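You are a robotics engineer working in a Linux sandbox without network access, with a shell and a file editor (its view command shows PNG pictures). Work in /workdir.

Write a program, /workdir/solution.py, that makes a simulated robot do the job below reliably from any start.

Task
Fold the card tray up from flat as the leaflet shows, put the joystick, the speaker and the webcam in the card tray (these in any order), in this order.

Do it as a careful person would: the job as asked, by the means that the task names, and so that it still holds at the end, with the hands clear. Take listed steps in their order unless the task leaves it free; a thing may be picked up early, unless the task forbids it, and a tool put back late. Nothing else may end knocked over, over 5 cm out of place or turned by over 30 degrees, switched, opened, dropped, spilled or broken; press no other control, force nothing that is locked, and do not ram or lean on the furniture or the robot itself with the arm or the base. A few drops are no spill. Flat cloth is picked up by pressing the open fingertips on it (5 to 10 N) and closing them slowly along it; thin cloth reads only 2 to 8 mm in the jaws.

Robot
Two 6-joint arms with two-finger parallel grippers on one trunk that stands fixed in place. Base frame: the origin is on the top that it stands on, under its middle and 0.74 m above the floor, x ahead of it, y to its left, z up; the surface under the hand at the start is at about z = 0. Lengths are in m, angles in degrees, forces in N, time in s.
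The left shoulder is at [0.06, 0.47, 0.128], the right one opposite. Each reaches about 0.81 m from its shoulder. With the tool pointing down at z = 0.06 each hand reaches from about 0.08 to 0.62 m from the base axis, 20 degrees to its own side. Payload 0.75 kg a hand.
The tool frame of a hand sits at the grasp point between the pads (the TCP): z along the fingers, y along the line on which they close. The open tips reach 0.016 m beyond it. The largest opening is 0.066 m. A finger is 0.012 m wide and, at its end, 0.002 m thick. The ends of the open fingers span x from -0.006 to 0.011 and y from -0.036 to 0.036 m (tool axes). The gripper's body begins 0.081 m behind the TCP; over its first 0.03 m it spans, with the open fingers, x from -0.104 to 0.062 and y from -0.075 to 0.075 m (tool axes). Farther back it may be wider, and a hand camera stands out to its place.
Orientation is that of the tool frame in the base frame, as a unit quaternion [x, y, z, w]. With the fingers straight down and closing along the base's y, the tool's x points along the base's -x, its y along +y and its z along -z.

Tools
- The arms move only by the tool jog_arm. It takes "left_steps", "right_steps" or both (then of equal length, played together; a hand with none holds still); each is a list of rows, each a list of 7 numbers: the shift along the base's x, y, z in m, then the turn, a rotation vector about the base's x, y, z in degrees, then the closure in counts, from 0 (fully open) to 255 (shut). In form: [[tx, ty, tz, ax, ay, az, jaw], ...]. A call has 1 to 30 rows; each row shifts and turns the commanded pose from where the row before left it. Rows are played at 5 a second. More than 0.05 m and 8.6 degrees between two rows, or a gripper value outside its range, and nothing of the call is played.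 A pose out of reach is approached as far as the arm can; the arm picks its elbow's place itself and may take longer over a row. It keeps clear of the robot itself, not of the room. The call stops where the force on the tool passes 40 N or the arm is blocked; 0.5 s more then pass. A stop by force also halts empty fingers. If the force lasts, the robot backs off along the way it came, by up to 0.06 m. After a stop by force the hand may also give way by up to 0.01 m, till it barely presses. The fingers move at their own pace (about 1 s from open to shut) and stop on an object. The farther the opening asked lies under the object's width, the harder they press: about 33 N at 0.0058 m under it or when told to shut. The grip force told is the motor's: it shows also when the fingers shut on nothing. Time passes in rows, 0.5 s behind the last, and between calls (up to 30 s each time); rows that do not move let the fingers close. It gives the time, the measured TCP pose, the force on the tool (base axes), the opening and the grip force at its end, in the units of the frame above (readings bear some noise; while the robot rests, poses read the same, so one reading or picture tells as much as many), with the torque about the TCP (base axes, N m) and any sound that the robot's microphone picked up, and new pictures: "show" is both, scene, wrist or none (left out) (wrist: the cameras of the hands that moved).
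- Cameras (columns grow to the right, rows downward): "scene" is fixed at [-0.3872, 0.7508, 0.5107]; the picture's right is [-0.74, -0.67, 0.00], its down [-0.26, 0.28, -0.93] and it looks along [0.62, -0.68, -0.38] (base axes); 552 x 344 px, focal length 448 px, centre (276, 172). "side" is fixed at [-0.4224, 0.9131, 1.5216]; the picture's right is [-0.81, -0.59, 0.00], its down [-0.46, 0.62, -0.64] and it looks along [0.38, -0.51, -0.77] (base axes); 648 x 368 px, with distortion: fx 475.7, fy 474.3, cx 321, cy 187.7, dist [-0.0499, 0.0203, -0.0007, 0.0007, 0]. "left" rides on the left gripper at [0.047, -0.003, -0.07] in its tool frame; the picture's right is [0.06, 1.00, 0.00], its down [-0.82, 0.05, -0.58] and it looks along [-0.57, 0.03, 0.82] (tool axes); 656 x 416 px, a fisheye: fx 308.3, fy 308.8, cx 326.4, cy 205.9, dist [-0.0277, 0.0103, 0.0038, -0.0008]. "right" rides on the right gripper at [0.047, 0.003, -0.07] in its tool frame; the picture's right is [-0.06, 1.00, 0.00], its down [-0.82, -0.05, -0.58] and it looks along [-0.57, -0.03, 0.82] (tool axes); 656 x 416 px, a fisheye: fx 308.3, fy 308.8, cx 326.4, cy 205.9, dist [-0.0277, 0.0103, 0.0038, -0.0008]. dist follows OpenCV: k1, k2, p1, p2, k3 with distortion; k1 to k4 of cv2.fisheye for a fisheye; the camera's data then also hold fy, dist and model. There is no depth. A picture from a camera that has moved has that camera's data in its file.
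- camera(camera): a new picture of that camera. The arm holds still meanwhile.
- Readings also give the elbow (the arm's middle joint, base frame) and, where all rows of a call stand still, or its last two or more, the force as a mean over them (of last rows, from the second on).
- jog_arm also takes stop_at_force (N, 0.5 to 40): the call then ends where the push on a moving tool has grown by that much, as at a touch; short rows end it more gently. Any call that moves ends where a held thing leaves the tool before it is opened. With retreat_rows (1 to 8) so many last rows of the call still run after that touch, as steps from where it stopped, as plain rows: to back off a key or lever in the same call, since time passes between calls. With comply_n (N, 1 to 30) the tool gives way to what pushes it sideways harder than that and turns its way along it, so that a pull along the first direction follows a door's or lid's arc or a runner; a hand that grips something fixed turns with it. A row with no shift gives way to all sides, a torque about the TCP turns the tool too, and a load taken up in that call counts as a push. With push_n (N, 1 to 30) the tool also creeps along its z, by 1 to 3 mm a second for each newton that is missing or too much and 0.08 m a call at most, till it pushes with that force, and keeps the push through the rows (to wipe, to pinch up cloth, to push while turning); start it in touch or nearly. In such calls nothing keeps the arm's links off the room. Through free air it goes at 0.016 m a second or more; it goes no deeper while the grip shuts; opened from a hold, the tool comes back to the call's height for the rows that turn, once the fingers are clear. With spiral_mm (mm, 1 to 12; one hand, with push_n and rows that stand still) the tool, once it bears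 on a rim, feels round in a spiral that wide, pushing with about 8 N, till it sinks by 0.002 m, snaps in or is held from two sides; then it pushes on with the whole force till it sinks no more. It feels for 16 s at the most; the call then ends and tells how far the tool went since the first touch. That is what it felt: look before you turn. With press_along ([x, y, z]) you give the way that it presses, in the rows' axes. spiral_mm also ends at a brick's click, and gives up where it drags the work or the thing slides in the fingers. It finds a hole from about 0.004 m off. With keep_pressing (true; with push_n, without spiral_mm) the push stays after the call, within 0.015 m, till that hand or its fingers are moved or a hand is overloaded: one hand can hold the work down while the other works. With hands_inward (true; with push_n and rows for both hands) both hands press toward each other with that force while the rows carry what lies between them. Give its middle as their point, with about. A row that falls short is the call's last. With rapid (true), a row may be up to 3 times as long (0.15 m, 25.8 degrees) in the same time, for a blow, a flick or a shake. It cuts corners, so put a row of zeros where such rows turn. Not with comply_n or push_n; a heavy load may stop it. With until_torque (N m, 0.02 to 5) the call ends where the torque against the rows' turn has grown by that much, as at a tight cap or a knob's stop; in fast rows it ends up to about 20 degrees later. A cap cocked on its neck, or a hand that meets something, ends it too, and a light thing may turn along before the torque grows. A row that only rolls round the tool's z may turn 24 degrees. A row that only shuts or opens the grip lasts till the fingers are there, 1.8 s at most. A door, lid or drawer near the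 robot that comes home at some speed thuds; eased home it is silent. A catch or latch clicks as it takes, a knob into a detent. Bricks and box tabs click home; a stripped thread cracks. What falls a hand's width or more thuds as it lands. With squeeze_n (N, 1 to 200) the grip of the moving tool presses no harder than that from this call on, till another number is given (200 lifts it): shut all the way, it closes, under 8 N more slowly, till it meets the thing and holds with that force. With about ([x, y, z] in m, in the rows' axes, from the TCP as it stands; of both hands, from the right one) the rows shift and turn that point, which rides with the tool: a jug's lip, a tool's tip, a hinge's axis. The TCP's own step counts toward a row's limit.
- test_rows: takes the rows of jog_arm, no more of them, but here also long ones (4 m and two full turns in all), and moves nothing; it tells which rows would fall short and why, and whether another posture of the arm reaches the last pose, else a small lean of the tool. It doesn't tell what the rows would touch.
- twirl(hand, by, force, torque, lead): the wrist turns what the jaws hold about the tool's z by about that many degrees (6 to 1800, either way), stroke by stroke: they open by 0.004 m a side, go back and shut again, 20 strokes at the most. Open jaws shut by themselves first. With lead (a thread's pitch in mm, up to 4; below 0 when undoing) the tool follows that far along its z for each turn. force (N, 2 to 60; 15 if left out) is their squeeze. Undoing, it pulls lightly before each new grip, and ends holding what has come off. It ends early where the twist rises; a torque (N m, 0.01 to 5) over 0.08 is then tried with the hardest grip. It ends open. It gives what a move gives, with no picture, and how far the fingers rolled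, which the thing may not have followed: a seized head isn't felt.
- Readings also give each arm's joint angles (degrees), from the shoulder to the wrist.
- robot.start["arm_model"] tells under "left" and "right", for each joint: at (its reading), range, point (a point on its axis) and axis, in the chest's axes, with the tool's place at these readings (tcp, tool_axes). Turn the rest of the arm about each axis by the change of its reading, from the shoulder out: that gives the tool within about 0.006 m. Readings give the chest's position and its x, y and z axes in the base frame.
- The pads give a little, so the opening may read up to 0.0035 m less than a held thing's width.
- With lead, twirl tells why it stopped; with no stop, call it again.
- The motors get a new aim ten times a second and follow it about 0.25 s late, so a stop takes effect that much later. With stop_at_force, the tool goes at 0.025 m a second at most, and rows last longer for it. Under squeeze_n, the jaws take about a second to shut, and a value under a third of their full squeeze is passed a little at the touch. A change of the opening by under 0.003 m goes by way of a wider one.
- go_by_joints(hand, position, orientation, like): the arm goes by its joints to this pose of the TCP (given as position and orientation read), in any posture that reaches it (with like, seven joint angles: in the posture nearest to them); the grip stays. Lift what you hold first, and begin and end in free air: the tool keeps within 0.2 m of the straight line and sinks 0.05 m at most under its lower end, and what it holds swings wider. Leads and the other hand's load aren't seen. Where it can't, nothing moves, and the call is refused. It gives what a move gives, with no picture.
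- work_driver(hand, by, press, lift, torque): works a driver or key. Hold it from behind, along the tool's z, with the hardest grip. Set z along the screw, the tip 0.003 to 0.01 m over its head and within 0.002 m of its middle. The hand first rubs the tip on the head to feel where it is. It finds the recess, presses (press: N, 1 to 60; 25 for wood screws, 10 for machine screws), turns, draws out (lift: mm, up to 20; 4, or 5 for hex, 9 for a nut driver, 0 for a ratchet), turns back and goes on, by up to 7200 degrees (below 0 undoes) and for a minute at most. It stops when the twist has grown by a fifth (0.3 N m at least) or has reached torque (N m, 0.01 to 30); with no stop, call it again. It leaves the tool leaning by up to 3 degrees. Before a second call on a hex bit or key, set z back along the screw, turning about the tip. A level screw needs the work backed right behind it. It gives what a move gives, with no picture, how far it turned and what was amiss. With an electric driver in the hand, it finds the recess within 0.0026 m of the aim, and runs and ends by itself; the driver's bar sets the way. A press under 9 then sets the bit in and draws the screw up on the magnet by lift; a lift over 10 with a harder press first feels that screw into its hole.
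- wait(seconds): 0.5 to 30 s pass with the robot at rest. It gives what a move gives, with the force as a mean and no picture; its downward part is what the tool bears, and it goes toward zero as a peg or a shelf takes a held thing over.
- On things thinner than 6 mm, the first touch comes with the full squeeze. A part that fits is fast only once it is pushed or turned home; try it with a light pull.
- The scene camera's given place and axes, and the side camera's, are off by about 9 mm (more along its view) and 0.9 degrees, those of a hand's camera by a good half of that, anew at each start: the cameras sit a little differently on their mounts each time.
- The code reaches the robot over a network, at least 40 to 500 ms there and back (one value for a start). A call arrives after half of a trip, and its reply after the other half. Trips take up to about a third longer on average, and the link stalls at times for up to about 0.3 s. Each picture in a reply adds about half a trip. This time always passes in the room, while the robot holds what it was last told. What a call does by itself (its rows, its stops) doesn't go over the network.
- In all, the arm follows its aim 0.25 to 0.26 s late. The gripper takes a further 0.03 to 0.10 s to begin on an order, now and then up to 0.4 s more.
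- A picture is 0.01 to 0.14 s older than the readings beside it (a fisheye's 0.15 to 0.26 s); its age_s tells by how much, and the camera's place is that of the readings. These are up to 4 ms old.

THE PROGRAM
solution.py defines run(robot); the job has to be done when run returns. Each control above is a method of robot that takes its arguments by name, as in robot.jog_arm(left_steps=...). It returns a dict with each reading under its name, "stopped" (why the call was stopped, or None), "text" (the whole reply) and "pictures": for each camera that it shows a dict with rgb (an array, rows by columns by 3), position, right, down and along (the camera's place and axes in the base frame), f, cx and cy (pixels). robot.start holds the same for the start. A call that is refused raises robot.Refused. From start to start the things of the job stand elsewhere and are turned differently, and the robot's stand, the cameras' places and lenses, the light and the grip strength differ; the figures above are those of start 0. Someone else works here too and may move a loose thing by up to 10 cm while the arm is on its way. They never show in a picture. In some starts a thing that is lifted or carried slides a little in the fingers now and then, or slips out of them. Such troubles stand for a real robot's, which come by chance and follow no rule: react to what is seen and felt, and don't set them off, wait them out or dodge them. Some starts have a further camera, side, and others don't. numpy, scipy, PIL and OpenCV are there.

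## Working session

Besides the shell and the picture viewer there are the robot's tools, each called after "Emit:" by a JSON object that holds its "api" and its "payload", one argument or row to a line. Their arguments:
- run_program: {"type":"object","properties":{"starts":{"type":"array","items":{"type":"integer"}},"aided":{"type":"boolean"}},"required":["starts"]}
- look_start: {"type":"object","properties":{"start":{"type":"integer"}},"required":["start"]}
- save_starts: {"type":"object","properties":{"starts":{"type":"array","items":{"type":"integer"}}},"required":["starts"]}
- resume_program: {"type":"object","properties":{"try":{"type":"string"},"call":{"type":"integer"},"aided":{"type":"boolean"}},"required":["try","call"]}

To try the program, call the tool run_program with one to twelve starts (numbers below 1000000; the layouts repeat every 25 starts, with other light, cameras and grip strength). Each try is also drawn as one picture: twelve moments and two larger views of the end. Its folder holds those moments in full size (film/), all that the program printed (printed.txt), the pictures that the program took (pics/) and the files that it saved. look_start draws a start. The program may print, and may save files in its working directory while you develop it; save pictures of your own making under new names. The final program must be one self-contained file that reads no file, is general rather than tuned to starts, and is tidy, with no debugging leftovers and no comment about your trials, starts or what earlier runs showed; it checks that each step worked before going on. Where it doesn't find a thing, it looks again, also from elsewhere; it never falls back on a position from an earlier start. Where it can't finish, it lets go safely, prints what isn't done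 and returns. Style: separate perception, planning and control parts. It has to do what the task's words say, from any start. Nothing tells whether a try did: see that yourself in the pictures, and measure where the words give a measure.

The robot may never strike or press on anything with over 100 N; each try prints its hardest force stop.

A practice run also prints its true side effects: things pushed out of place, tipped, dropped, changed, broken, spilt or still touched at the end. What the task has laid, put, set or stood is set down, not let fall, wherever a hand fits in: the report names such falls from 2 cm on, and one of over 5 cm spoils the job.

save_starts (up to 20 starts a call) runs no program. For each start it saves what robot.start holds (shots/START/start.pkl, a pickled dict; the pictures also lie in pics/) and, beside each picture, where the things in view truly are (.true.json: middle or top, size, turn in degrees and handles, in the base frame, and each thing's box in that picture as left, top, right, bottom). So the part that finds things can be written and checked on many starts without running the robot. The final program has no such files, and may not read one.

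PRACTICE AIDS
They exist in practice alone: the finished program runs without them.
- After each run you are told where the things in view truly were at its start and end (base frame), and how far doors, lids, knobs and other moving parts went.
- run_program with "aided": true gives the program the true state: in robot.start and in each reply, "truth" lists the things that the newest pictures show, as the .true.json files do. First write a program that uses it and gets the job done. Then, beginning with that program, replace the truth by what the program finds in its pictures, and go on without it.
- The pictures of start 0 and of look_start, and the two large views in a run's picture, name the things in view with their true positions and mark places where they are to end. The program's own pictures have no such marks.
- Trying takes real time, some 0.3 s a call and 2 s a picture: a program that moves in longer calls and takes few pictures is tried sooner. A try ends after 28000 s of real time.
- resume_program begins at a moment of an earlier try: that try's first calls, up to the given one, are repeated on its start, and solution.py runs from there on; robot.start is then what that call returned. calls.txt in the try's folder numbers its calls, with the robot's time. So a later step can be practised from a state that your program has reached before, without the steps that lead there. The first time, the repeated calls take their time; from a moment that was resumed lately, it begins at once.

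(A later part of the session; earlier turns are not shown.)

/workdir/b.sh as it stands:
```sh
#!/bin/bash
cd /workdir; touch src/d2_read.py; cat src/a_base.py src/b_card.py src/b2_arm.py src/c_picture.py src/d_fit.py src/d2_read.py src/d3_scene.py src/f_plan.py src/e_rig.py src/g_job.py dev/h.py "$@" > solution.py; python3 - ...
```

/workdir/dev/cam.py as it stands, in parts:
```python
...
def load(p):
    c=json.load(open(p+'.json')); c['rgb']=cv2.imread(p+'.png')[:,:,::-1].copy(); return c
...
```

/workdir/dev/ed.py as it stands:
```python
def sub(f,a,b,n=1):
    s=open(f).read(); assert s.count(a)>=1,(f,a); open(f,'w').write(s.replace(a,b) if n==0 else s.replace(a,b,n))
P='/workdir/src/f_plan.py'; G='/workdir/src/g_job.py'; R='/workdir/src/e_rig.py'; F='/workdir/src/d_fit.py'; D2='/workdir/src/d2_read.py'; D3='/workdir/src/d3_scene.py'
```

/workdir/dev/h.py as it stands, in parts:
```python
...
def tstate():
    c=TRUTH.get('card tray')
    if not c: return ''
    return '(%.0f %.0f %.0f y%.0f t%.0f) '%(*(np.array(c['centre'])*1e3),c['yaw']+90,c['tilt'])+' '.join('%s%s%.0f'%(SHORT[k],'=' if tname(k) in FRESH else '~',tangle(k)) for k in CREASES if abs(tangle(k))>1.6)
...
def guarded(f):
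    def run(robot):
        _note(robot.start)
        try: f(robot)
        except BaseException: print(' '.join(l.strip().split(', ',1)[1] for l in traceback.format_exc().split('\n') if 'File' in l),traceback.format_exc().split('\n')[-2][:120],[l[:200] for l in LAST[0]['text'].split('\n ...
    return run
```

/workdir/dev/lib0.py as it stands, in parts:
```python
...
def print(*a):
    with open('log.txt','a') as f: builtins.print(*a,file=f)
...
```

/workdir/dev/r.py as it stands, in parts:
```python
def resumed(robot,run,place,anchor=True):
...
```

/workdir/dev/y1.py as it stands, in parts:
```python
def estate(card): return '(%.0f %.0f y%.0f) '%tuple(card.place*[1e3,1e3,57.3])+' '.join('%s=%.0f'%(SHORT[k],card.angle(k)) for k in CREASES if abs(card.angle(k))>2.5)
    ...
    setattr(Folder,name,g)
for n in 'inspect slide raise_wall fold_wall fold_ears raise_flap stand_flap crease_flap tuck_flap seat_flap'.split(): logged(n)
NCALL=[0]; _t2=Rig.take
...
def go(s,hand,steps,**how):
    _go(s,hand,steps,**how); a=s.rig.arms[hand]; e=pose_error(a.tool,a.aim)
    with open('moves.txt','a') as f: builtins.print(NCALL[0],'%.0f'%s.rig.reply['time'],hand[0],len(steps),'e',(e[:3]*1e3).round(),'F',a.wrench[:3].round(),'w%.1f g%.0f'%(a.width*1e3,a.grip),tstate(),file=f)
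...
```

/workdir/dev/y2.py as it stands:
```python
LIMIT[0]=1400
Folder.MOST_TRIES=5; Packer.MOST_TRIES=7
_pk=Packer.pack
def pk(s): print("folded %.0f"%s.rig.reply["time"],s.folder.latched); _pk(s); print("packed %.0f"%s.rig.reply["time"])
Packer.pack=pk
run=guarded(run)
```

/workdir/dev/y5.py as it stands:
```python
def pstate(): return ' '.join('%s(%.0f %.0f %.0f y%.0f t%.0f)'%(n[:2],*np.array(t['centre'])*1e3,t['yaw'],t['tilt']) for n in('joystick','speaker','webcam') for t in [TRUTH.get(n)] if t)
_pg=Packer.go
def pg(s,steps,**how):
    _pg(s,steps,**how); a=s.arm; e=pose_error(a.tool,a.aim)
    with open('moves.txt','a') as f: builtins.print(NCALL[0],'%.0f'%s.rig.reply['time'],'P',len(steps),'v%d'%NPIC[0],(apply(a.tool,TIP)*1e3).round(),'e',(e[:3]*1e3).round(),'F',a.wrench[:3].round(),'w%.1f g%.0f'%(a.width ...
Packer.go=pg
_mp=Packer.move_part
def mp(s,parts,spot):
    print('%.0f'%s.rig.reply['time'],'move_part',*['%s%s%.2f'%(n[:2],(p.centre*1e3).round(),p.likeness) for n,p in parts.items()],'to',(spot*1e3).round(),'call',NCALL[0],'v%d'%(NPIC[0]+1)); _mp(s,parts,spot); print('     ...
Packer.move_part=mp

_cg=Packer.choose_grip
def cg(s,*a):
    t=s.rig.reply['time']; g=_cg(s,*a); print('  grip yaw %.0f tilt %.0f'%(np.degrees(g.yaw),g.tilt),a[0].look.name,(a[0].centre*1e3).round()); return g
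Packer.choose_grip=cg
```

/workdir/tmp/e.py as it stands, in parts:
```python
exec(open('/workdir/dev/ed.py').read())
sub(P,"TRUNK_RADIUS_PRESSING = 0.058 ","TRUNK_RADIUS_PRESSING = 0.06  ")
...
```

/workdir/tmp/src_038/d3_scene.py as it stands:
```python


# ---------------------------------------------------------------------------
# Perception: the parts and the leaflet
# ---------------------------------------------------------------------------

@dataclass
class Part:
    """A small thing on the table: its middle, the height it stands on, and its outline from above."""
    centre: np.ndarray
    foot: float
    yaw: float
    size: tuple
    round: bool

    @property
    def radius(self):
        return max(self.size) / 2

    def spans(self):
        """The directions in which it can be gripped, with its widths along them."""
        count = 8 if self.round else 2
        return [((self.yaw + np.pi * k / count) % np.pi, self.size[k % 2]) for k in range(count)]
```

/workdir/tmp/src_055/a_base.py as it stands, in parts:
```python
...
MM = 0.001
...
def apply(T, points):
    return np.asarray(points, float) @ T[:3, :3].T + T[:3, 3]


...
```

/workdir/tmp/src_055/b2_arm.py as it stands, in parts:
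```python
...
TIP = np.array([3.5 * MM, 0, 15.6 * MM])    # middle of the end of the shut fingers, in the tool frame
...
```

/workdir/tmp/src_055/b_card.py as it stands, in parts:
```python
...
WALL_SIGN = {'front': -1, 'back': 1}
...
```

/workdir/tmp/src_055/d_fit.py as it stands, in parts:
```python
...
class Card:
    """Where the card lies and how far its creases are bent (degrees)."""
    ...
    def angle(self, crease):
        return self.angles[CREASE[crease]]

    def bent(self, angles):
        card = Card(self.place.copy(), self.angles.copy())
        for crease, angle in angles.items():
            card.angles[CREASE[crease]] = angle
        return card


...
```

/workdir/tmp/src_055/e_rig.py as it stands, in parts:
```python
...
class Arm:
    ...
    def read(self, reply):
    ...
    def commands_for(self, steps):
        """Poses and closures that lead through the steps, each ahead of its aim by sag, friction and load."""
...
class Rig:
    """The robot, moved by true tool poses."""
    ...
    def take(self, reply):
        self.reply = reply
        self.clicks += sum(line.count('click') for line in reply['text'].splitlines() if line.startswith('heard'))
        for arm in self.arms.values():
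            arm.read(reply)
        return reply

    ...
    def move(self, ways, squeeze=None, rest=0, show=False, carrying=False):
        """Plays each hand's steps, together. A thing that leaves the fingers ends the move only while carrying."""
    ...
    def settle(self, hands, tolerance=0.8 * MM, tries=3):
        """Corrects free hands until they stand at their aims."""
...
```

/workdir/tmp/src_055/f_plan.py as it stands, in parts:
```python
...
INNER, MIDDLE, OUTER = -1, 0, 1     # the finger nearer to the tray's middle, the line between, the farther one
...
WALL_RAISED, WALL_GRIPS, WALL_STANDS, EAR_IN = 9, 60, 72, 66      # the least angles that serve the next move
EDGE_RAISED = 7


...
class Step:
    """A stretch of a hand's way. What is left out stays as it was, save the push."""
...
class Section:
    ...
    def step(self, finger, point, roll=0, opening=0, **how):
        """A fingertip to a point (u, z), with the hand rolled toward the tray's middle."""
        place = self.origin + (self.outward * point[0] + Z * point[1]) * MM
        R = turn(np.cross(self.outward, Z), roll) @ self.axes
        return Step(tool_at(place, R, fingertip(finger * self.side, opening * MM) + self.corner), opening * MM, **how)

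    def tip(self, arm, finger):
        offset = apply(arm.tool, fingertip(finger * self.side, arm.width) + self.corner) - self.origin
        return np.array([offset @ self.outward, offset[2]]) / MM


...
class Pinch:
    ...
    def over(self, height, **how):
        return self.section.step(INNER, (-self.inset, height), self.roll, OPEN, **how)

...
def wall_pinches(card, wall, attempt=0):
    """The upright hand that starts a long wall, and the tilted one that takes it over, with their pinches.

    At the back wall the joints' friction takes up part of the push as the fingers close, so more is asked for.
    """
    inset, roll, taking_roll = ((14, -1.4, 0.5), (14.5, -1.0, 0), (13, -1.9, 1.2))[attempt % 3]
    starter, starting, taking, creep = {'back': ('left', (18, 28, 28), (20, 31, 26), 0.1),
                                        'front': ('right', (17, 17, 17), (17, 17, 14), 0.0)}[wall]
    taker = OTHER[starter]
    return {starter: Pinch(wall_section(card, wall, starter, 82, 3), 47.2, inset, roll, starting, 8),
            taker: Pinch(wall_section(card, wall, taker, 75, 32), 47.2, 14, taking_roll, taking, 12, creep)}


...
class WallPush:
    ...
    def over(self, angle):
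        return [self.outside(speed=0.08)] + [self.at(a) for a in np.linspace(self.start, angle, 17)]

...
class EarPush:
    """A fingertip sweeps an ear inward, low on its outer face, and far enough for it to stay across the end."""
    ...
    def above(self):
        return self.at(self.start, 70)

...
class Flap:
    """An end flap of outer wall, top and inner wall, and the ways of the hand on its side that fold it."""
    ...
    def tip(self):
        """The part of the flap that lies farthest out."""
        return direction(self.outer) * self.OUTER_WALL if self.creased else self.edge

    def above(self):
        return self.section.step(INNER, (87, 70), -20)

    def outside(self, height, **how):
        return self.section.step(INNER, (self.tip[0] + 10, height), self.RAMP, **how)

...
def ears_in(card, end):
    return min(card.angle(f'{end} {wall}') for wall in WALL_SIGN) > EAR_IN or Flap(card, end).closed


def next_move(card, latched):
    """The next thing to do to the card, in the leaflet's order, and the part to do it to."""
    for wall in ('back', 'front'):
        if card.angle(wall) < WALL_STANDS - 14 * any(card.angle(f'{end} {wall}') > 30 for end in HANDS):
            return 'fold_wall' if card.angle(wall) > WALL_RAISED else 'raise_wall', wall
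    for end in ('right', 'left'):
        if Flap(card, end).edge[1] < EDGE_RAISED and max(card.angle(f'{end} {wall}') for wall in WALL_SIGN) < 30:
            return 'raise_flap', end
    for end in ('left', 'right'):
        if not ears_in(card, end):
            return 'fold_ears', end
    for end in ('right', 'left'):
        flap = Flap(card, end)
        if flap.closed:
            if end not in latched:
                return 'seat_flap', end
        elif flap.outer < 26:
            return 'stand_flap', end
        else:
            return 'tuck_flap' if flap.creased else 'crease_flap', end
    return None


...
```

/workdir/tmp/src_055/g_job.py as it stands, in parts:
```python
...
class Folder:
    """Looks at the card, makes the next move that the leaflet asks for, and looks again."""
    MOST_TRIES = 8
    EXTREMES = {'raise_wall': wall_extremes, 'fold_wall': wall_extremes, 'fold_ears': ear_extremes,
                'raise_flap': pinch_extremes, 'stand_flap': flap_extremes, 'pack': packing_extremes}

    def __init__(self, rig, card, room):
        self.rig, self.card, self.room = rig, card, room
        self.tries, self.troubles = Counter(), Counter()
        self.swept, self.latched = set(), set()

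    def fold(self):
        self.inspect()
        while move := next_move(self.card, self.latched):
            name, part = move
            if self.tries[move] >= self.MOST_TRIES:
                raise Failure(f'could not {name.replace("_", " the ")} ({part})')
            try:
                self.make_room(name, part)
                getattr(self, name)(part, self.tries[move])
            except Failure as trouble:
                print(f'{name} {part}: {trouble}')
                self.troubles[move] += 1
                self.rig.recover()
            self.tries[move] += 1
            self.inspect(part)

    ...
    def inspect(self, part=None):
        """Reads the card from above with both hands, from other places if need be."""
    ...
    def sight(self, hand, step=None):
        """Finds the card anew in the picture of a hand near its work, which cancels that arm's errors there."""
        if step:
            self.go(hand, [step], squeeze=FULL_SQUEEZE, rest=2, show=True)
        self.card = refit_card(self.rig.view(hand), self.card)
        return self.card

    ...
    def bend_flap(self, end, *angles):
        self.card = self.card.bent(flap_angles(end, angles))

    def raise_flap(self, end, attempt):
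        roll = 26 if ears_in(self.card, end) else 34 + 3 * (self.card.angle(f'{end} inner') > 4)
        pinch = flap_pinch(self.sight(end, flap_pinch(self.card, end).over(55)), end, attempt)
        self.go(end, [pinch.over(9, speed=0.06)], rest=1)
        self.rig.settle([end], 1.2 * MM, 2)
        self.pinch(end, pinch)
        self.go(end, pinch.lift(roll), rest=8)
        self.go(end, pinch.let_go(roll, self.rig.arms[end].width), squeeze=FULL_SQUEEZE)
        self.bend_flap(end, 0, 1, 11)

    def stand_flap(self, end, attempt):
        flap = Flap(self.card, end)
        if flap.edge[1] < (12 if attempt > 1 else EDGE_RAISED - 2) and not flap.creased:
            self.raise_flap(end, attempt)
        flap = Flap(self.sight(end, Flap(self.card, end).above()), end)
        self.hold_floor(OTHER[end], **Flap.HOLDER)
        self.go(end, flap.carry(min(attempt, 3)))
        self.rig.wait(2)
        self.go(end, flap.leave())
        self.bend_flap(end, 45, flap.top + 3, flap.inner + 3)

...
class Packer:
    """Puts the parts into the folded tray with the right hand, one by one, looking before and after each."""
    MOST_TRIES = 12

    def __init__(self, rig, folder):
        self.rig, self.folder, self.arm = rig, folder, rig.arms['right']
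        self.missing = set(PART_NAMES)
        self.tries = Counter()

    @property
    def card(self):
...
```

```bash
cd /workdir; ls dev; grep -l 'pickle.load' dev/*.py; cat dev/y6b.py | head -40; ls runs/055_start111 | head -5; sed -n 1,5p runs/055_start111/printed.txt
```

```text
__pycache__
cam.py
clear.py
e1.py
e2.py
e3.py
e4.py
e5.py
e6.py
e7.py
ed.py
fit0.py
h.py
j7.py
k.py
kin.py
lg.py
lib.py
lib0.py
old_survey.py
r.py
sheet.py
x1.py
x2.py
x3.py
x4.py
x5.py
x6.py
x7.py
x8.py
x9.py
y1.py
y2.py
y3.py
y4.py
y5.py
y6.py
y6b.py
y7.py
y8.py
y9.py
z1.py
z2.py
z3.py
dev/lib.py
dev/r.py
# pack-only with a pretended tray at the usual packing place
def fold(s):
    s.card=Card(np.array([0.16,0.02,0.0])); s.inspect()
def insp(s,part=None):
    s.park(*HANDS); s.rig.anchor_adrift()
Folder.fold=fold; Folder.inspect=insp; Folder.make_room=lambda s,*a:None
refit_card=lambda view,card:card
calls.txt
film
film.png
log.txt
moves.txt
```

```bash
cd /workdir; cat dev/r.py; cat dev/y3.py; cat dev/lib.py | head -30
```

```text
def resumed(robot,run,place,anchor=True):
    import glob,types
    st=pickle.load(open('/workdir/shots/%d/start.pkl'%(int(run.split('start')[-1])%25),'rb'))
    rig=Rig(types.SimpleNamespace(start=st)); rig.robot=robot; rig.take(robot.start)
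    for f in sorted(glob.glob('/workdir/runs/%s/v*.pkl'%run))[10:14]:
        d=pickle.load(open(f,'rb')); a=rig.arms[d['hand']]; a.offsets=d['offsets']; a.mount=d['mount']
    for a in rig.arms.values(): a.command=a.read_pose; a.aim=a.tool; a.opening=min(a.width,0.066)
    rig.move({h:[Step(pose(a.aim[:3,:3],a.aim[:3,3]+Z*0.03))] for h,a in rig.arms.items()})
    for h,a in rig.arms.items(): rig.anchor(h,a.read_pose)
    card=Card(np.array(place)*[1e-3,1e-3,1/57.3])
    j=Folder(rig,card,Room({h:a.shoulder for h,a in rig.arms.items()},planar(0.5,0,0),card)); j.card=card.bent({c:tangle(c) for c in CREASES}); j.swept=set(EARS); j.inspect()
    return j
def exact(j,end,tag):
    o,t,i=(tangle(end+' '+p) for p in('outer','top','inner')); a=j.rig.arms[end]
    tip=direction(o)*46.9+direction(o+t)*4.7+direction(o+t+i)*47.4+(0,.75)
    print(tag,'%.1f %.1f %.1f tab u %.2f z %.2f'%(o,t,i,*tip),'w %.1f g %.0f'%(a.width*1e3,a.grip),'F',a.wrench[:3].round(),'finger',end_section(j.card,end).tip(a,INNER),'ears %.0f %.0f'%(tangle(end+' front'),tangle(end+' back')))
_g3=Folder.go
def g3(s,hand,steps,**how):
    _g3(s,hand,steps,**how)
    if tangle(hand+' outer')>80 and tangle(hand+' top')>60: exact(s,hand,'   %d'%len(steps))
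Folder.go=g3
import sys,os,pickle,glob,json,time
_s=''.join(open('/workdir/src/%s.py'%n).read() for n in 'a_base b_card b2_arm c_picture d_fit d2_read d3_scene f_plan e_rig'.split() if os.path.exists('/workdir/src/%s.py'%n))
exec(compile(_s,'/workdir/tmp/all.py','exec')); open('/workdir/tmp/all.py','w').write(_s)
np.set_printoptions(precision=1,suppress=True,linewidth=200)
def tname(c):
    return 'card tray '+(c+' wall' if c in('front','back') or c.endswith(('outer','inner')) else c.replace('top','wall top') if c.endswith('top') else c+' ear')
GAINS={}
def load(run,n):
    d=pickle.load(open(glob.glob('/workdir/runs/%s/v%03d.pkl'%(run,n))[0],'rb'))
    if (run,d['hand']) not in GAINS: GAINS[run,d['hand']]=Picture(pickle.load(open(glob.glob('/workdir/runs/%s/v%03d.pkl'%(run,1+(d['hand']=='right')))[0],'rb'))['pic']).table_gains()
    v=View(Picture(d['pic'],GAINS[run,d['hand']]),d['camera'],d['hand'],d['joints'],d['opening']); T=d['truth']; v.truth=T; v.fresh=d['fresh']; v.raw=np.array(d['pic']['rgb']); v.d=d
    c=T.get('card tray')
    if c:
        yaw=np.radians(c['yaw']+90); i=T.get('card tray inside')
        p=np.array(c['centre'][:2])+0.004*np.array([np.cos(yaw),np.sin(yaw)])
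        v.card=Card(np.r_[p,yaw],np.array([T.get(tname(k),{}).get('now',0.0) for k in CREASES],float))
    return v
def draw(v,card,camera=None,im=None,col=(255,0,0),s=1):
    im=cv2.resize(v.raw,None,fx=s,fy=s,interpolation=cv2.INTER_CUBIC) if im is None else im; P=panel_poses(card.angles); C=inverse(v.camera if camera is None else camera)
    for p in PANELS: cv2.polylines(im,[np.int32(((v.picture.project(apply(C@card.frame@P[p.name],p.rim))+.5)*s-.5)*8)],True,col,1,cv2.LINE_AA,shift=3)
    return im
def save(name,ims,cols=2):
    ims=list(ims); ims+=[ims[0]*0]*(-len(ims)%cols)
    cv2.imwrite('/workdir/tmp/%s.png'%name,np.vstack([np.hstack(ims[i:i+cols]) for i in range(0,len(ims),cols)])[...,::-1])
```

```bash
cd /workdir; python3 - <<'EOF'
exec(open('/workdir/dev/ed.py').read())
sub(P,"((14, -1.4, 0.5), (14.5, -1.0, 0), (13, -1.9, 1.2))[attempt % 3]","((15.5, -1.8, 0.5), (14, -1.3, 0), (16.5, -2.5, 1), (13.5, -1.7, 0.5),\n                                (14.5, -0.8, 0))[attempt % 5]")
sub(G,"MOST_TRIES = 8","MOST_TRIES = 12")
EOF
cat > dev/y10.py <<'EOF'

def run(robot):
    import glob,types
    st=pickle.load(open('/workdir/shots/11/start.pkl','rb'))
    rig=Rig(types.SimpleNamespace(start=st)); rig.robot=robot; rig.take(robot.start)
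    for f in sorted(glob.glob('/workdir/runs/055_start111/v*.pkl'))[10:14]:
        d=pickle.load(open(f,'rb')); a=rig.arms[d['hand']]; a.offsets=d['offsets']; a.mount=d['mount']
    a=rig.arms['left']; a.aim=a.tool; a.opening=0.03; a.command=a.commands_for([Step()])[0][0]
    card=Card(np.array([185.7,120.9,-11.6])*[1e-3,1e-3,1/57.3]).bent({'front':85,'back':85,'left front':-7,'left back':-4,'right front':-7,'right back':-4,'left inner':22,'right inner':16})
    print(list(WALL_SIGN)); 
    for h,b in rig.arms.items(): print(h,apply(b.tool,TIP)*1e3,np.degrees(b.joints))
    push=EarPush(card,'left',list(WALL_SIGN)[0]); steps=push.over()
    for ch in [steps[:3]]+[steps[i:i+2] for i in range(3,15,2)]:
        try: rig.move({'left':ch},show=True)
        except Failure as t: print(t); break
        finally: print(apply(a.tool,TIP)*1e3,a.wrench[:3],rig.arms['right'].wrench[:3],apply(rig.arms['right'].tool,TIP)*1e3,tstate())
run=guarded(run)
EOF
./b.sh dev/y10.py
```

```text
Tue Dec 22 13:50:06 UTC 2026
```

Emit:
{"api": "resume_program", "payload": {
  "try": "055_start111",
  "call": 82,
  "aided": true
}}

```text
start 111: the program ran to its end; ended at 239 s after 7 calls; force stops 0; side effects: kit tray is still touched; kit tray left front ear is still touched; kit tray front is still touched; picture: runs/057_start111/film.png
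truly, at the start (base frame, m): card tray middle [0.161, 0.107, 0.001], turned -93.0 degrees; joystick middle [0.04, -0.258, 0.02], turned -54.0 degrees; card tray inside top [0.165, 0.107, 0.002], turned -93.0 degrees; speaker middle [0.092, -0.22, 0.014], turned -54.0 degrees; webcam middle [0.147, -0.18, 0.018], turned -54.0 degrees; folding leaflet middle [0.387, 0.1, 0.133], turned -100.0 degrees; card tray right back ear middle [0.241, -0.021, 0.001], turned to 0.0 degrees (shut 90.0, open 0.0); card tray back wall middle [0.25, 0.102, 0.001], turned to 0.0 degrees (shut 90.0, open 0.0); card tray right outer wall middle [0.153, -0.012, 0.001], turned to 0.0 degrees (shut 90.0, open 0.0); card tray right wall top middle [0.152, -0.038, 0.001], turned to 0.0 degrees (shut 90.0, open 0.0); card tray right inner wall middle [0.15, -0.063, 0.001], turned to 0.0 degrees (shut 90.0, open 0.0); card tray right front ear middle [0.065, -0.01, 0.001], turned to 0.0 degrees (shut 90.0, open 0.0); card tray left back ear middle [0.256, 0.224, 0.001], turned to 0.0 degrees (shut 90.0, open 0.0); card tray front wall middle [0.071, 0.112, 0.001], turned to 0.0 degrees (shut 90.0, open 0.0); card tray left outer wall middle [0.168, 0.226, 0.001], turned to 0.0 degrees (shut 90.0, open 0.0); kit parts tray middle [0.088, -0.223, 0.006], turned -54.0 degrees
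truly, at the end (base frame, m): card tray middle [0.19, 0.116, 0.001], turned -106.0 degrees; joystick middle [0.04, -0.258, 0.02], turned -54.0 degrees; card tray inside top [0.194, 0.115, 0.002], turned -106.0 degrees; speaker middle [0.092, -0.22, 0.014], turned -54.0 degrees; webcam middle [0.147, -0.18, 0.018], turned -54.0 degrees; card tray left front ear middle [0.172, 0.249, 0.02], turned to 1.9 degrees (shut 90.0, open 0.0); card tray left outer wall middle [0.223, 0.231, 0.001], turned to -0.1 degrees (shut 90.0, open 0.0); card tray left wall top middle [0.231, 0.256, 0.001], turned to -2.9 degrees (shut 90.0, open 0.0); card tray front wall middle [0.138, 0.132, 0.022], turned to 119.2 degrees (shut 90.0, open 0.0); card tray back wall middle [0.255, 0.097, 0.025], turned to 85.4 degrees (shut 90.0, open 0.0); card tray right outer wall middle [0.156, 0.002, 0.001], turned to 0.4 degrees (shut 90.0, open 0.0); card tray left inner wall middle [0.238, 0.28, 0.002], turned to 5.3 degrees (shut 90.0, open 0.0); card tray right front ear middle [0.1, 0.015, 0.022], turned to -6.7 degrees (shut 90.0, open 0.0); card tray right back ear middle [0.222, -0.021, 0.023], turned to -3.7 degrees (shut 90.0, open 0.0); card tray right wall top middle [0.149, -0.023, 0.001], turned to 1.2 degrees (shut 90.0, open 0.0); card tray left back ear middle [0.291, 0.214, 0.023], turned to -3.7 degrees (shut 90.0, open 0.0)
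truly, parts that move: card tray right back ear turns from 90 (shut) to 0 (open) degrees: 0 at the start, -17.1 to 0.3 on the way, -3.7 at the end; card tray back wall turns from 90 (shut) to 0 (open) degrees: 0 at the start, 0 to 145.3 on the way, 85.4 at the end; card tray right outer wall turns from 90 (shut) to 0 (open) degrees: 0 at the start, -0.2 to 0.5 on the way, 0.4 at the end; card tray right wall top turns from 90 (shut) to 0 (open) degrees: 0 at the start, -0.1 to 4.3 on the way, 1.2 at the end; card tray right inner wall turns from 90 (shut) to 0 (open) degrees: 0 at the start, 0 to 45 on the way, 19 at the end; card tray right front ear turns from 90 (shut) to 0 (open) degrees: 0 at the start, -18.9 to 0.3 on the way, -6.7 at the end; card tray left back ear turns from 90 (shut) to 0 (open) degrees: 0 at the start, -17.1 to 0 on the way, -3.7 at the end; card tray front wall turns from 90 (shut) to 0 (open) degrees: 0 at the start, 0 to 145.6 on the way, 119.2 at the end
```

```bash
cd /workdir; cat runs/057_start111/log.txt
```

```text
['front', 'back']
left [143.  256.7  67.1] [-50.6 -30.6 151.9 -29.3  45.5  72.6]
right [180.6  84.    5.5] [77.7 32.5 87.9  0.3 33.3 -1.3]
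[139.7 256.6   7.3] [-0.3 -0.9  3. ] [-0.2  2.8 22.2] [180.6  83.9   5.4] (181 120 1 y-12 t0) f=86 b=86 lf=-7 rf=-7 rb=-4 li=23 ri=19
[154.2 267.2   7.4] [-5.4  2.4  0. ] [ 0.1  0.3 21.8] [180.6  83.9   5.4] (181 120 1 y-12 t0) f=86 b=86 lf=-7 rf=-7 rb=-4 li=23 ri=19
[165.1 268.1  10. ] [-7.9  4.3  1.3] [-0.2  2.4 22.4] [180.6  83.9   5.4] (181 120 1 y-12 t0) f=91 b=86 lb=-4 rf=-7 rb=-4 li=23 ri~19
[172.3 264.2  12. ] [-10.9   9.1  -0.2] [ 0.1  0.7 24.6] [181.8  83.2   5.4] (184 119 1 y-13 t0) f=104 b=85 lb=-4 rf=-7 rb=-4 li=22 ri~19
[178.9 254.1  14.1] [-13.1  11.    2.6] [-0.3 -1.6 24.6] [183.3  81.5   5.4] (186 118 1 y-14 t0) f=117 b=85 lb=-4 rf=-7 rb=-4 lt=-2 li=17 ri~19
[181.1 240.9  14.4] [-13.   16.5   8. ] [ 0.3 -1.  26.1] [184.7  80.4   5.2] (188 117 1 y-15 t0) f=118 b=85 lb=-4 rf=-7 rb=-4 lt=-2 li=16 ri~19
[179.3 225.2  13.6] [-13.1  18.6   7.7] [ 0.  -1.8 26.9] [185.9  79.2   5.5] (190 116 1 y-16 t0) f=119 b=85 lf=2 lb=-4 rf=-7 rb=-4 lt=-3 li=5 ri~19
```

```bash
cd /workdir; cat src/b_card.py; grep -h -B1 'fold_ears left 0' runs/048*/log.txt runs/051*/log.txt runs/055*/log.txt | grep -e '->' | cut -c25-140; grep -n -A3 'def ears_in' src/f_plan.py
```

```text
# ---------------------------------------------------------------------------
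# The card blank. Its frame: origin on the table under the middle of the floor,
# x from the front wall to the back wall, y from the right end to the left end.
# ---------------------------------------------------------------------------

THICKNESS = 1.5 * MM
HALF_WIDTH = 66.0 * MM      # creases of the long walls
HALF_LENGTH = 95.8 * MM     # creases of the end walls
EAR_CREASE = 93.4 * MM
WALL_HEIGHT = 47.2 * MM
FLAP_EDGE = 193.4 * MM

WALL_SIGN = {'front': -1, 'back': 1}
CREASES = ('front', 'back', 'left front', 'left back', 'right front', 'right back',
           'left outer', 'left top', 'left inner', 'right outer', 'right top', 'right inner')
EARS = CREASES[2:6]
CREASE = {name: i for i, name in enumerate(CREASES)}


class Panel:
    """A stiff part of the blank: its outline when flat (mm) and the crease it turns about."""

    def __init__(self, name, outline, parent=None, point=(0, 0), axis=X):
        self.name, self.parent, self.axis = name, parent, np.asarray(axis, float)
        self.point = np.array([point[0] * MM, point[1] * MM, THICKNESS / 2])
        corners = np.array(outline, float) * MM
        if cv2.contourArea(np.float32(outline), True) < 0:
            corners = corners[::-1]
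        rim, marks, normals = [], [], []
        for a, b in zip(corners, np.roll(corners, -1, axis=0)):
            length = np.linalg.norm(b - a)
            n = max(1, round(length / (5 * MM)))
            rim += [a + (b - a) * k / n for k in range(n)]
            if length > 10 * MM:
                marks += [a + (b - a) * (k + 0.5) / n for k in range(n)]
                normals += [np.array([b[1] - a[1], a[0] - b[0]]) / length] * n
        self.corners, self.rim, self.marks = (np.c_[v, np.full(len(v), THICKNESS / 2)] for v in (corners, rim, marks))
        self.normals = np.c_[normals, np.zeros(len(normals))]
        self.tangents = np.cross(Z, self.normals)


def blank_panels():
    def strip(sy, near, far, near_half, far_half):
        return [(-near_half, sy * near), (near_half, sy * near), (far_half, sy * far), (-far_half, sy * far)]

    panels = [Panel('floor', strip(1, -95.8, 95.8, 66, 66))]
    ear = [(68.7, 93.4), (111.7, 93.4), (109.3, 130), (96, 155), (72, 155), (68.7, 151.5)]
    for wall, sx in WALL_SIGN.items():
        outline = [(sx * 66, -93.4), (sx * 113.2, -93.4), (sx * 113.2, 93.4), (sx * 66, 93.4)]
        panels.append(Panel(wall, outline, 'floor', (sx * 66, 0), -sx * Y))
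        for end, sy in SIGN.items():
            outline = [(sx * x, sy * y) for x, y in ear]
            panels.append(Panel(f'{end} {wall}', outline, wall, (0, sy * 93.4), sy * X))
    for end, sy in SIGN.items():
        parent = 'floor'
        for part, near, far, halves in (('outer', 95.8, 142.7, (66.7, 66.7)),
                                        ('top', 142.7, 147.4, (64, 63.8)),
                                        ('inner', 147.4, 193.4, (63.8, 61))):
            name = f'{end} {part}'
            panels.append(Panel(name, strip(sy, near, far, *halves), parent, (0, sy * near), sy * X))
            parent = name
    return panels


PANELS = blank_panels()
CARRIED = {panel.name: [index] for index, panel in enumerate(PANELS)}
for _panel in PANELS[:0:-1]:
    CARRIED[_panel.parent] += CARRIED[_panel.name]


def panel_poses(angles):
    """Where each panel is, in the card's frame, with the creases bent by these angles."""
    poses = {'floor': np.eye(4)}
    for panel in PANELS[1:]:
        poses[panel.name] = poses[panel.parent] @ hinge(panel.point, panel.axis, angles[CREASE[panel.name]])
    return poses

4] (157 116 y0) f=85 b=85 lf=-5 lb=-3 rf=-5 rb=-3 li=17 ri=15 
6] (183 121 y1) f=85 b=85 lf=-7 lb=-3 rf=-7 rb=-3 li=20 ri=15 
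3] (161 118 y0) f=86 b=86 lf=-10 lb=-7 rf=-10 rb=-8 li=22 ri=16 
5] (152 120 y1) f=88 b=87 lf=-13 lb=-9 rf=-10 rb=-10 li=18 ri=15 
1] (224 118 y0) f=85 b=84 lf=-6 rf=-6 li=17 ri=18 
7] (187 119 y-8) f=85 b=85 lb=-5 rb=-4 li=17 ri=15 
5] (183 124 y-0) f=85 b=85 lb=-4 rb=-4 li=17 ri=13 
2] (180 119 y0) f=85 b=84 lf=-5 rf=-6 li=15 ri=13 
3] (156 118 y0) f=85 b=82 li=17 ri=17 
2] (203 106 y-0) f=87 b=88 lf=-9 lb=-13 rf=-9 rb=-13 li=16 ri=17 
5] (181 121 y1) f=86 b=85 lf=-10 rf=-10 li=17 ri=16 
1] (222 112 y0) f=85 b=84 lf=-7 rf=-7 li=18 ri=16 
4] (185 116 y-12) f=85 b=84 li=21 ri=16 
6] (186 121 y-12) f=85 b=85 lf=-7 lb=-4 rf=-7 rb=-4 li=22 ri=16 
7] (137 101 y-2) f=87 b=85 lf=-11 lb=-5 rf=-11 rb=-4 li=20 ri=15 
356:def ears_in(card, end):
357-    return min(card.angle(f'{end} {wall}') for wall in WALL_SIGN) > EAR_IN or Flap(card, end).closed
358-
359-
```

```bash
cd /workdir; ls runs/057_start111/pics; python3 - <<'EOF'
import cv2,glob,numpy as np
f=sorted(glob.glob('/workdir/runs/057_start111/pics/*left.png'))
ims=[cv2.imread(x) for x in f[-7:-3]]
cv2.imwrite('/workdir/tmp/e.png',np.vstack([np.hstack(ims[:2]),np.hstack(ims[2:])]))
EOF
```

```text
112_left.json
112_left.png
113_left.json
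113_left.png
114_left.json
114_left.png
115_left.json
115_left.png
116_left.json
116_left.png
117_left.json
117_left.png
118_left.json
118_left.png
```

View /workdir/tmp/e.png

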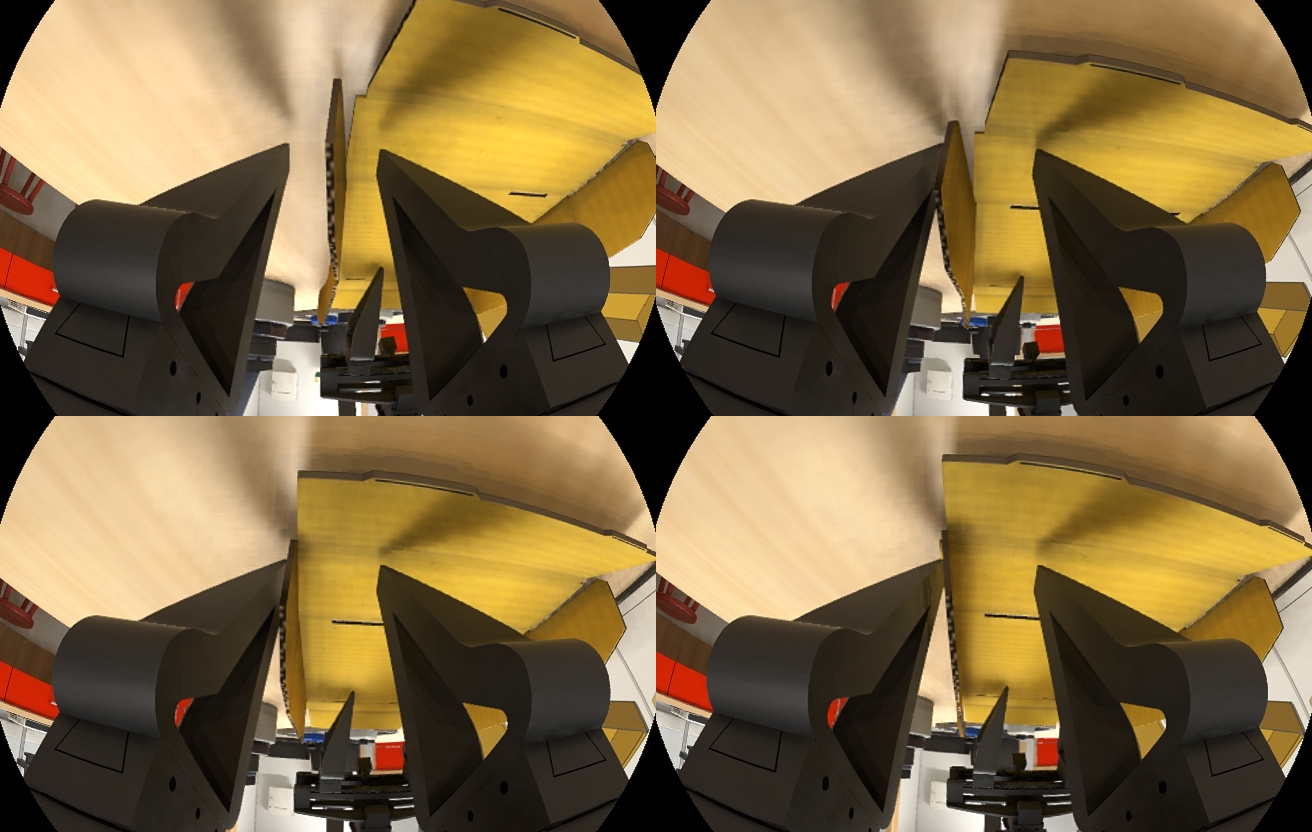

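```bash
cd /workdir; python3 - <<'EOF'
exec(open('/workdir/dev/ed.py').read())
sub(P,"EDGE_RAISED = 7\n","EDGE_RAISED = 7         # the least height of a flap's edge for a finger to get under it\nFLAP_BARS_EARS = 19     # a flap bent up farther than this stands in the way of the ears' tips\n")
sub(P,"""        if not ears_in(card, end):
            return 'fold_ears', end
""","""        if not ears_in(card, end):
            barred = Flap(card, end).fold > FLAP_BARS_EARS and min(card.angle(f'{end} {wall}') for wall in WALL_SIGN) < 15
            return 'ease_flap' if barred and tries['ease_flap', end] < 2 else 'fold_ears', end
""")
sub(P,"def next_move(card, latched):","def next_move(card, latched, tries):")
sub(G,"next_move(self.card, self.latched)","next_move(self.card, self.latched, self.tries)")
sub(P,"""    def outside(self, height, **how):
        return self.section.step(INNER, (self.tip[0] + 10""","""    def on_raised_part(self, height, **how):
        return self.section.step(MIDDLE, (87, height), **how)

    def outside(self, height, **how):
        return self.section.step(INNER, (self.tip[0] + 10""")
sub(G,"""        roll = 26 if ears_in(self.card, end) else 34 + 3 * (self.card.angle(f'{end} inner') > 4)
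""","""        roll = 26 if ears_in(self.card, end) else {'left': 32, 'right': 34}[end] + 3 * (self.card.angle(f'{end} inner') > 4)
""")
sub(G,"""    def stand_flap(self, end, attempt):
""","""    def ease_flap(self, end, attempt):
        flap = Flap(self.sight(end, Flap(self.card, end).above()), end)
        self.go(end, [flap.on_raised_part(30, speed=0.08)], rest=1)
        self.rig.settle([end], 1 * MM, 2)
        self.go(end, [flap.on_raised_part(4.5 - 2.5 * attempt, speed=0.03)], rest=10)
        self.bend_flap(end, 0, 1, 14)

    def stand_flap(self, end, attempt):
""")
sub('/workdir/dev/y1.py',"raise_flap stand_flap","raise_flap ease_flap stand_flap")
EOF
cat > dev/y10.py <<'EOF'

def run(robot):
    j=resumed(robot,'055_start111',(185.7,120.9,-11.6))
    for k in range(3):
        name,part=m=next_move(j.card,j.latched,j.tries)
        if part=='right': break
        getattr(j,name)(part,j.tries[m]); j.tries[m]+=1; j.inspect(part); print(estate(j.card))
run=guarded(run)
EOF
./b.sh dev/y1.py dev/r.py dev/y10.py
```

```text
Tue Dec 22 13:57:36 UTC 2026
```

Emit:
{"api": "resume_program", "payload": {
  "try": "055_start111",
  "call": 80,
  "aided": true
}}

```text
start 111: the program ran to its end; ended at 284 s after 18 calls; force stops 0; side effects: none; picture: runs/058_start111/film.png
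truly, at the start (base frame, m): card tray middle [0.161, 0.107, 0.001], turned -93.0 degrees; joystick middle [0.04, -0.258, 0.02], turned -54.0 degrees; card tray inside top [0.165, 0.107, 0.002], turned -93.0 degrees; speaker middle [0.092, -0.22, 0.014], turned -54.0 degrees; webcam middle [0.147, -0.18, 0.018], turned -54.0 degrees; folding leaflet middle [0.387, 0.1, 0.133], turned -100.0 degrees; card tray right back ear middle [0.241, -0.021, 0.001], turned to 0.0 degrees (shut 90.0, open 0.0); card tray back wall middle [0.25, 0.102, 0.001], turned to 0.0 degrees (shut 90.0, open 0.0); card tray right outer wall middle [0.153, -0.012, 0.001], turned to 0.0 degrees (shut 90.0, open 0.0); card tray right wall top middle [0.152, -0.038, 0.001], turned to 0.0 degrees (shut 90.0, open 0.0); card tray right inner wall middle [0.15, -0.063, 0.001], turned to 0.0 degrees (shut 90.0, open 0.0); card tray right front ear middle [0.065, -0.01, 0.001], turned to 0.0 degrees (shut 90.0, open 0.0); card tray left back ear middle [0.256, 0.224, 0.001], turned to 0.0 degrees (shut 90.0, open 0.0); card tray front wall middle [0.071, 0.112, 0.001], turned to 0.0 degrees (shut 90.0, open 0.0); card tray left outer wall middle [0.168, 0.226, 0.001], turned to 0.0 degrees (shut 90.0, open 0.0); kit parts tray middle [0.088, -0.223, 0.006], turned -54.0 degrees
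truly, at the end (base frame, m): card tray middle [0.18, 0.121, 0.001], turned -101.0 degrees; joystick middle [0.04, -0.258, 0.02], turned -54.0 degrees; card tray inside top [0.184, 0.12, 0.002], turned -101.0 degrees; speaker middle [0.092, -0.22, 0.014], turned -54.0 degrees; webcam middle [0.147, -0.18, 0.018], turned -54.0 degrees; card tray right inner wall middle [0.148, -0.045, 0.009], turned to 19.0 degrees (shut 90.0, open 0.0); card tray left inner wall middle [0.213, 0.287, 0.008], turned to 18.2 degrees (shut 90.0, open 0.0); card tray left back ear middle [0.24, 0.208, 0.028], turned to 82.4 degrees (shut 90.0, open 0.0); card tray left front ear middle [0.158, 0.224, 0.028], turned to 83.7 degrees (shut 90.0, open 0.0); card tray right back ear middle [0.227, -0.013, 0.022], turned to -3.7 degrees (shut 90.0, open 0.0); card tray right wall top middle [0.152, -0.022, 0.001], turned to 1.3 degrees (shut 90.0, open 0.0); card tray left wall top middle [0.208, 0.263, 0.001], turned to -1.2 degrees (shut 90.0, open 0.0); card tray right front ear middle [0.085, 0.015, 0.022], turned to -6.6 degrees (shut 90.0, open 0.0); card tray right outer wall middle [0.157, 0.004, 0.001], turned to 0.1 degrees (shut 90.0, open 0.0); card tray left outer wall middle [0.203, 0.238, 0.001], turned to 0.6 degrees (shut 90.0, open 0.0); card tray back wall middle [0.249, 0.107, 0.024], turned to 79.0 degrees (shut 90.0, open 0.0)
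truly, parts that move: card tray right back ear turns from 90 (shut) to 0 (open) degrees: 0 at the start, -17.1 to 0.3 on the way, -3.7 at the end; card tray back wall turns from 90 (shut) to 0 (open) degrees: 0 at the start, 0 to 145.3 on the way, 79 at the end; card tray right outer wall turns from 90 (shut) to 0 (open) degrees: 0 at the start, -0.2 to 0.3 on the way, 0.1 at the end; card tray right wall top turns from 90 (shut) to 0 (open) degrees: 0 at the start, -0.1 to 4.3 on the way, 1.3 at the end; card tray right inner wall turns from 90 (shut) to 0 (open) degrees: 0 at the start, 0 to 45 on the way, 19 at the end; card tray right front ear turns from 90 (shut) to 0 (open) degrees: 0 at the start, -18.9 to 0.3 on the way, -6.6 at the end; card tray left back ear turns from 90 (shut) to 0 (open) degrees: 0 at the start, -17.1 to 141.8 on the way, 82.4 at the end; card tray front wall turns from 90 (shut) to 0 (open) degrees: 0 at the start, 0 to 145.6 on the way, 80 at the end
```

```bash
cd /workdir; cut -c1-200 runs/058_start111/log.txt; grep -h -A1 'stand_flap' runs/055*/log.txt | cut -c1-150 | sed -n 1,60p | grep -v '^--' | paste - - | sed -E 's/call [0-9]+ v[0-9]+\s+-> \[[^]]*\]//' | cut -c1-150; grep -B1 'stand_flap left 0' runs/055_start109/log.txt | cut -c1-200
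```

```text
    -> [185.8 120.9 -11.6] (181 120 1 y-12 t0) f~86 b=86 lf=-7 lb=-4 rf=-7 rb=-4 li=23 ri=19 
227 ease_flap left 0 call 5 v3
    -> [184.5 122.9 -10.9] (180 123 1 y-11 t0) f~86 b=86 lf=-7 lb=-4 rf=-7 rb=-4 li=18 ri=19 
(185 123 y-11) f=85 b=85 lf=-7 lb=-4 rf=-7 rb=-4 li=16 ri=16
242 fold_ears left 0 call 9 v6
    -> [184.2 121.  -10.9] (180 121 1 y-11 t0) f~80 b=79 lf=84 lb=82 rf=-7 rb=-4 li=18 ri=19 
(184 121 y-11) f=79 b=78 lf=85 lb=83 rf=-7 rb=-4 li=17 ri=16
437 stand_flap right 0  (142 68 y12) f=80 b=82 lf=88 lb=90 rf=84 rb=84 li=16 ro=43 ri=21 
570 stand_flap left 0  (145 55 y0) f=86 b=89 lf=84 lb=84 rf=90 rb=90 lo=46 li=17 ro=89 rt=89 ri=90 
370 stand_flap right 0  (209 121 y1) f=80 b=79 lf=85 lb=85 rf=84 rb=84 li=17 ro=44 rt=4 ri=17 
481 stand_flap left 0  (207 128 y1) f=86 b=86 lf=84 lb=84 rf=90 rb=90 lo=45 lt=3 li=16 ro=88 rt=89 ri=90 
326 stand_flap right 0  (206 119 y1) f=78 b=78 lf=86 lb=85 rf=84 rb=84 li=18 ro=42 ri=20 
428 stand_flap left 0  (208 118 y1) f=86 b=85 lf=84 lb=84 rf=90 rb=90 lo=43 li=17 ro=89 rt=89 ri=90 
447 stand_flap right 0  (200 134 y-0) f=78 b=85 lf=85 lb=85 rf=84 rb=84 li=16 ro=43 ri=19 
568 stand_flap left 0  (209 118 y-0) f=86 b=90 lf=85 lb=84 rf=90 rb=90 li=21 ro=89 rt=89 ri=90 
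593 stand_flap left 1  (209 116 y-0) f=86 b=88 lf=84 lb=84 rf=90 rb=90 lo=36 li=25 ro=89 rt=89 ri=90 
365 stand_flap right 0  (180 134 y0) f=77 b=85 lf=85 lb=86 rf=84 rb=84 li=17 ro=43 ri=20 
486 stand_flap left 0  (200 107 y-0) f=86 b=89 lf=84 lb=84 rf=90 rb=90 lo=38 li=23 ro=89 rt=89 ri=90 
339 stand_flap right 0  (174 110 y6) f=81 b=78 lf=86 lb=85 rf=84 rb=84 li=19 ro=43 ri=19 
454 stand_flap left 0  (159 67 y-0) f=86 b=88 lf=84 lb=84 rf=90 rb=90 lo=39 li=19 ro=89 rt=89 ri=90 
    -> [209.3 118.4  -0.1] (209 118 y-0) f=86 b=90 lf=85 lb=84 rf=90 rb=90 li=17 ro=89 rt=89 ri=90 
568 stand_flap left 0 call 196 v79
```

```bash
cd /workdir; cp -r src tmp/src_059; sed -i 's/Folder.MOST_TRIES=5/Folder.MOST_TRIES=7/' dev/y2.py; ./b.sh dev/y1.py dev/y5.py dev/y2.py
```

```text
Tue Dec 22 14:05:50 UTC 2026
```

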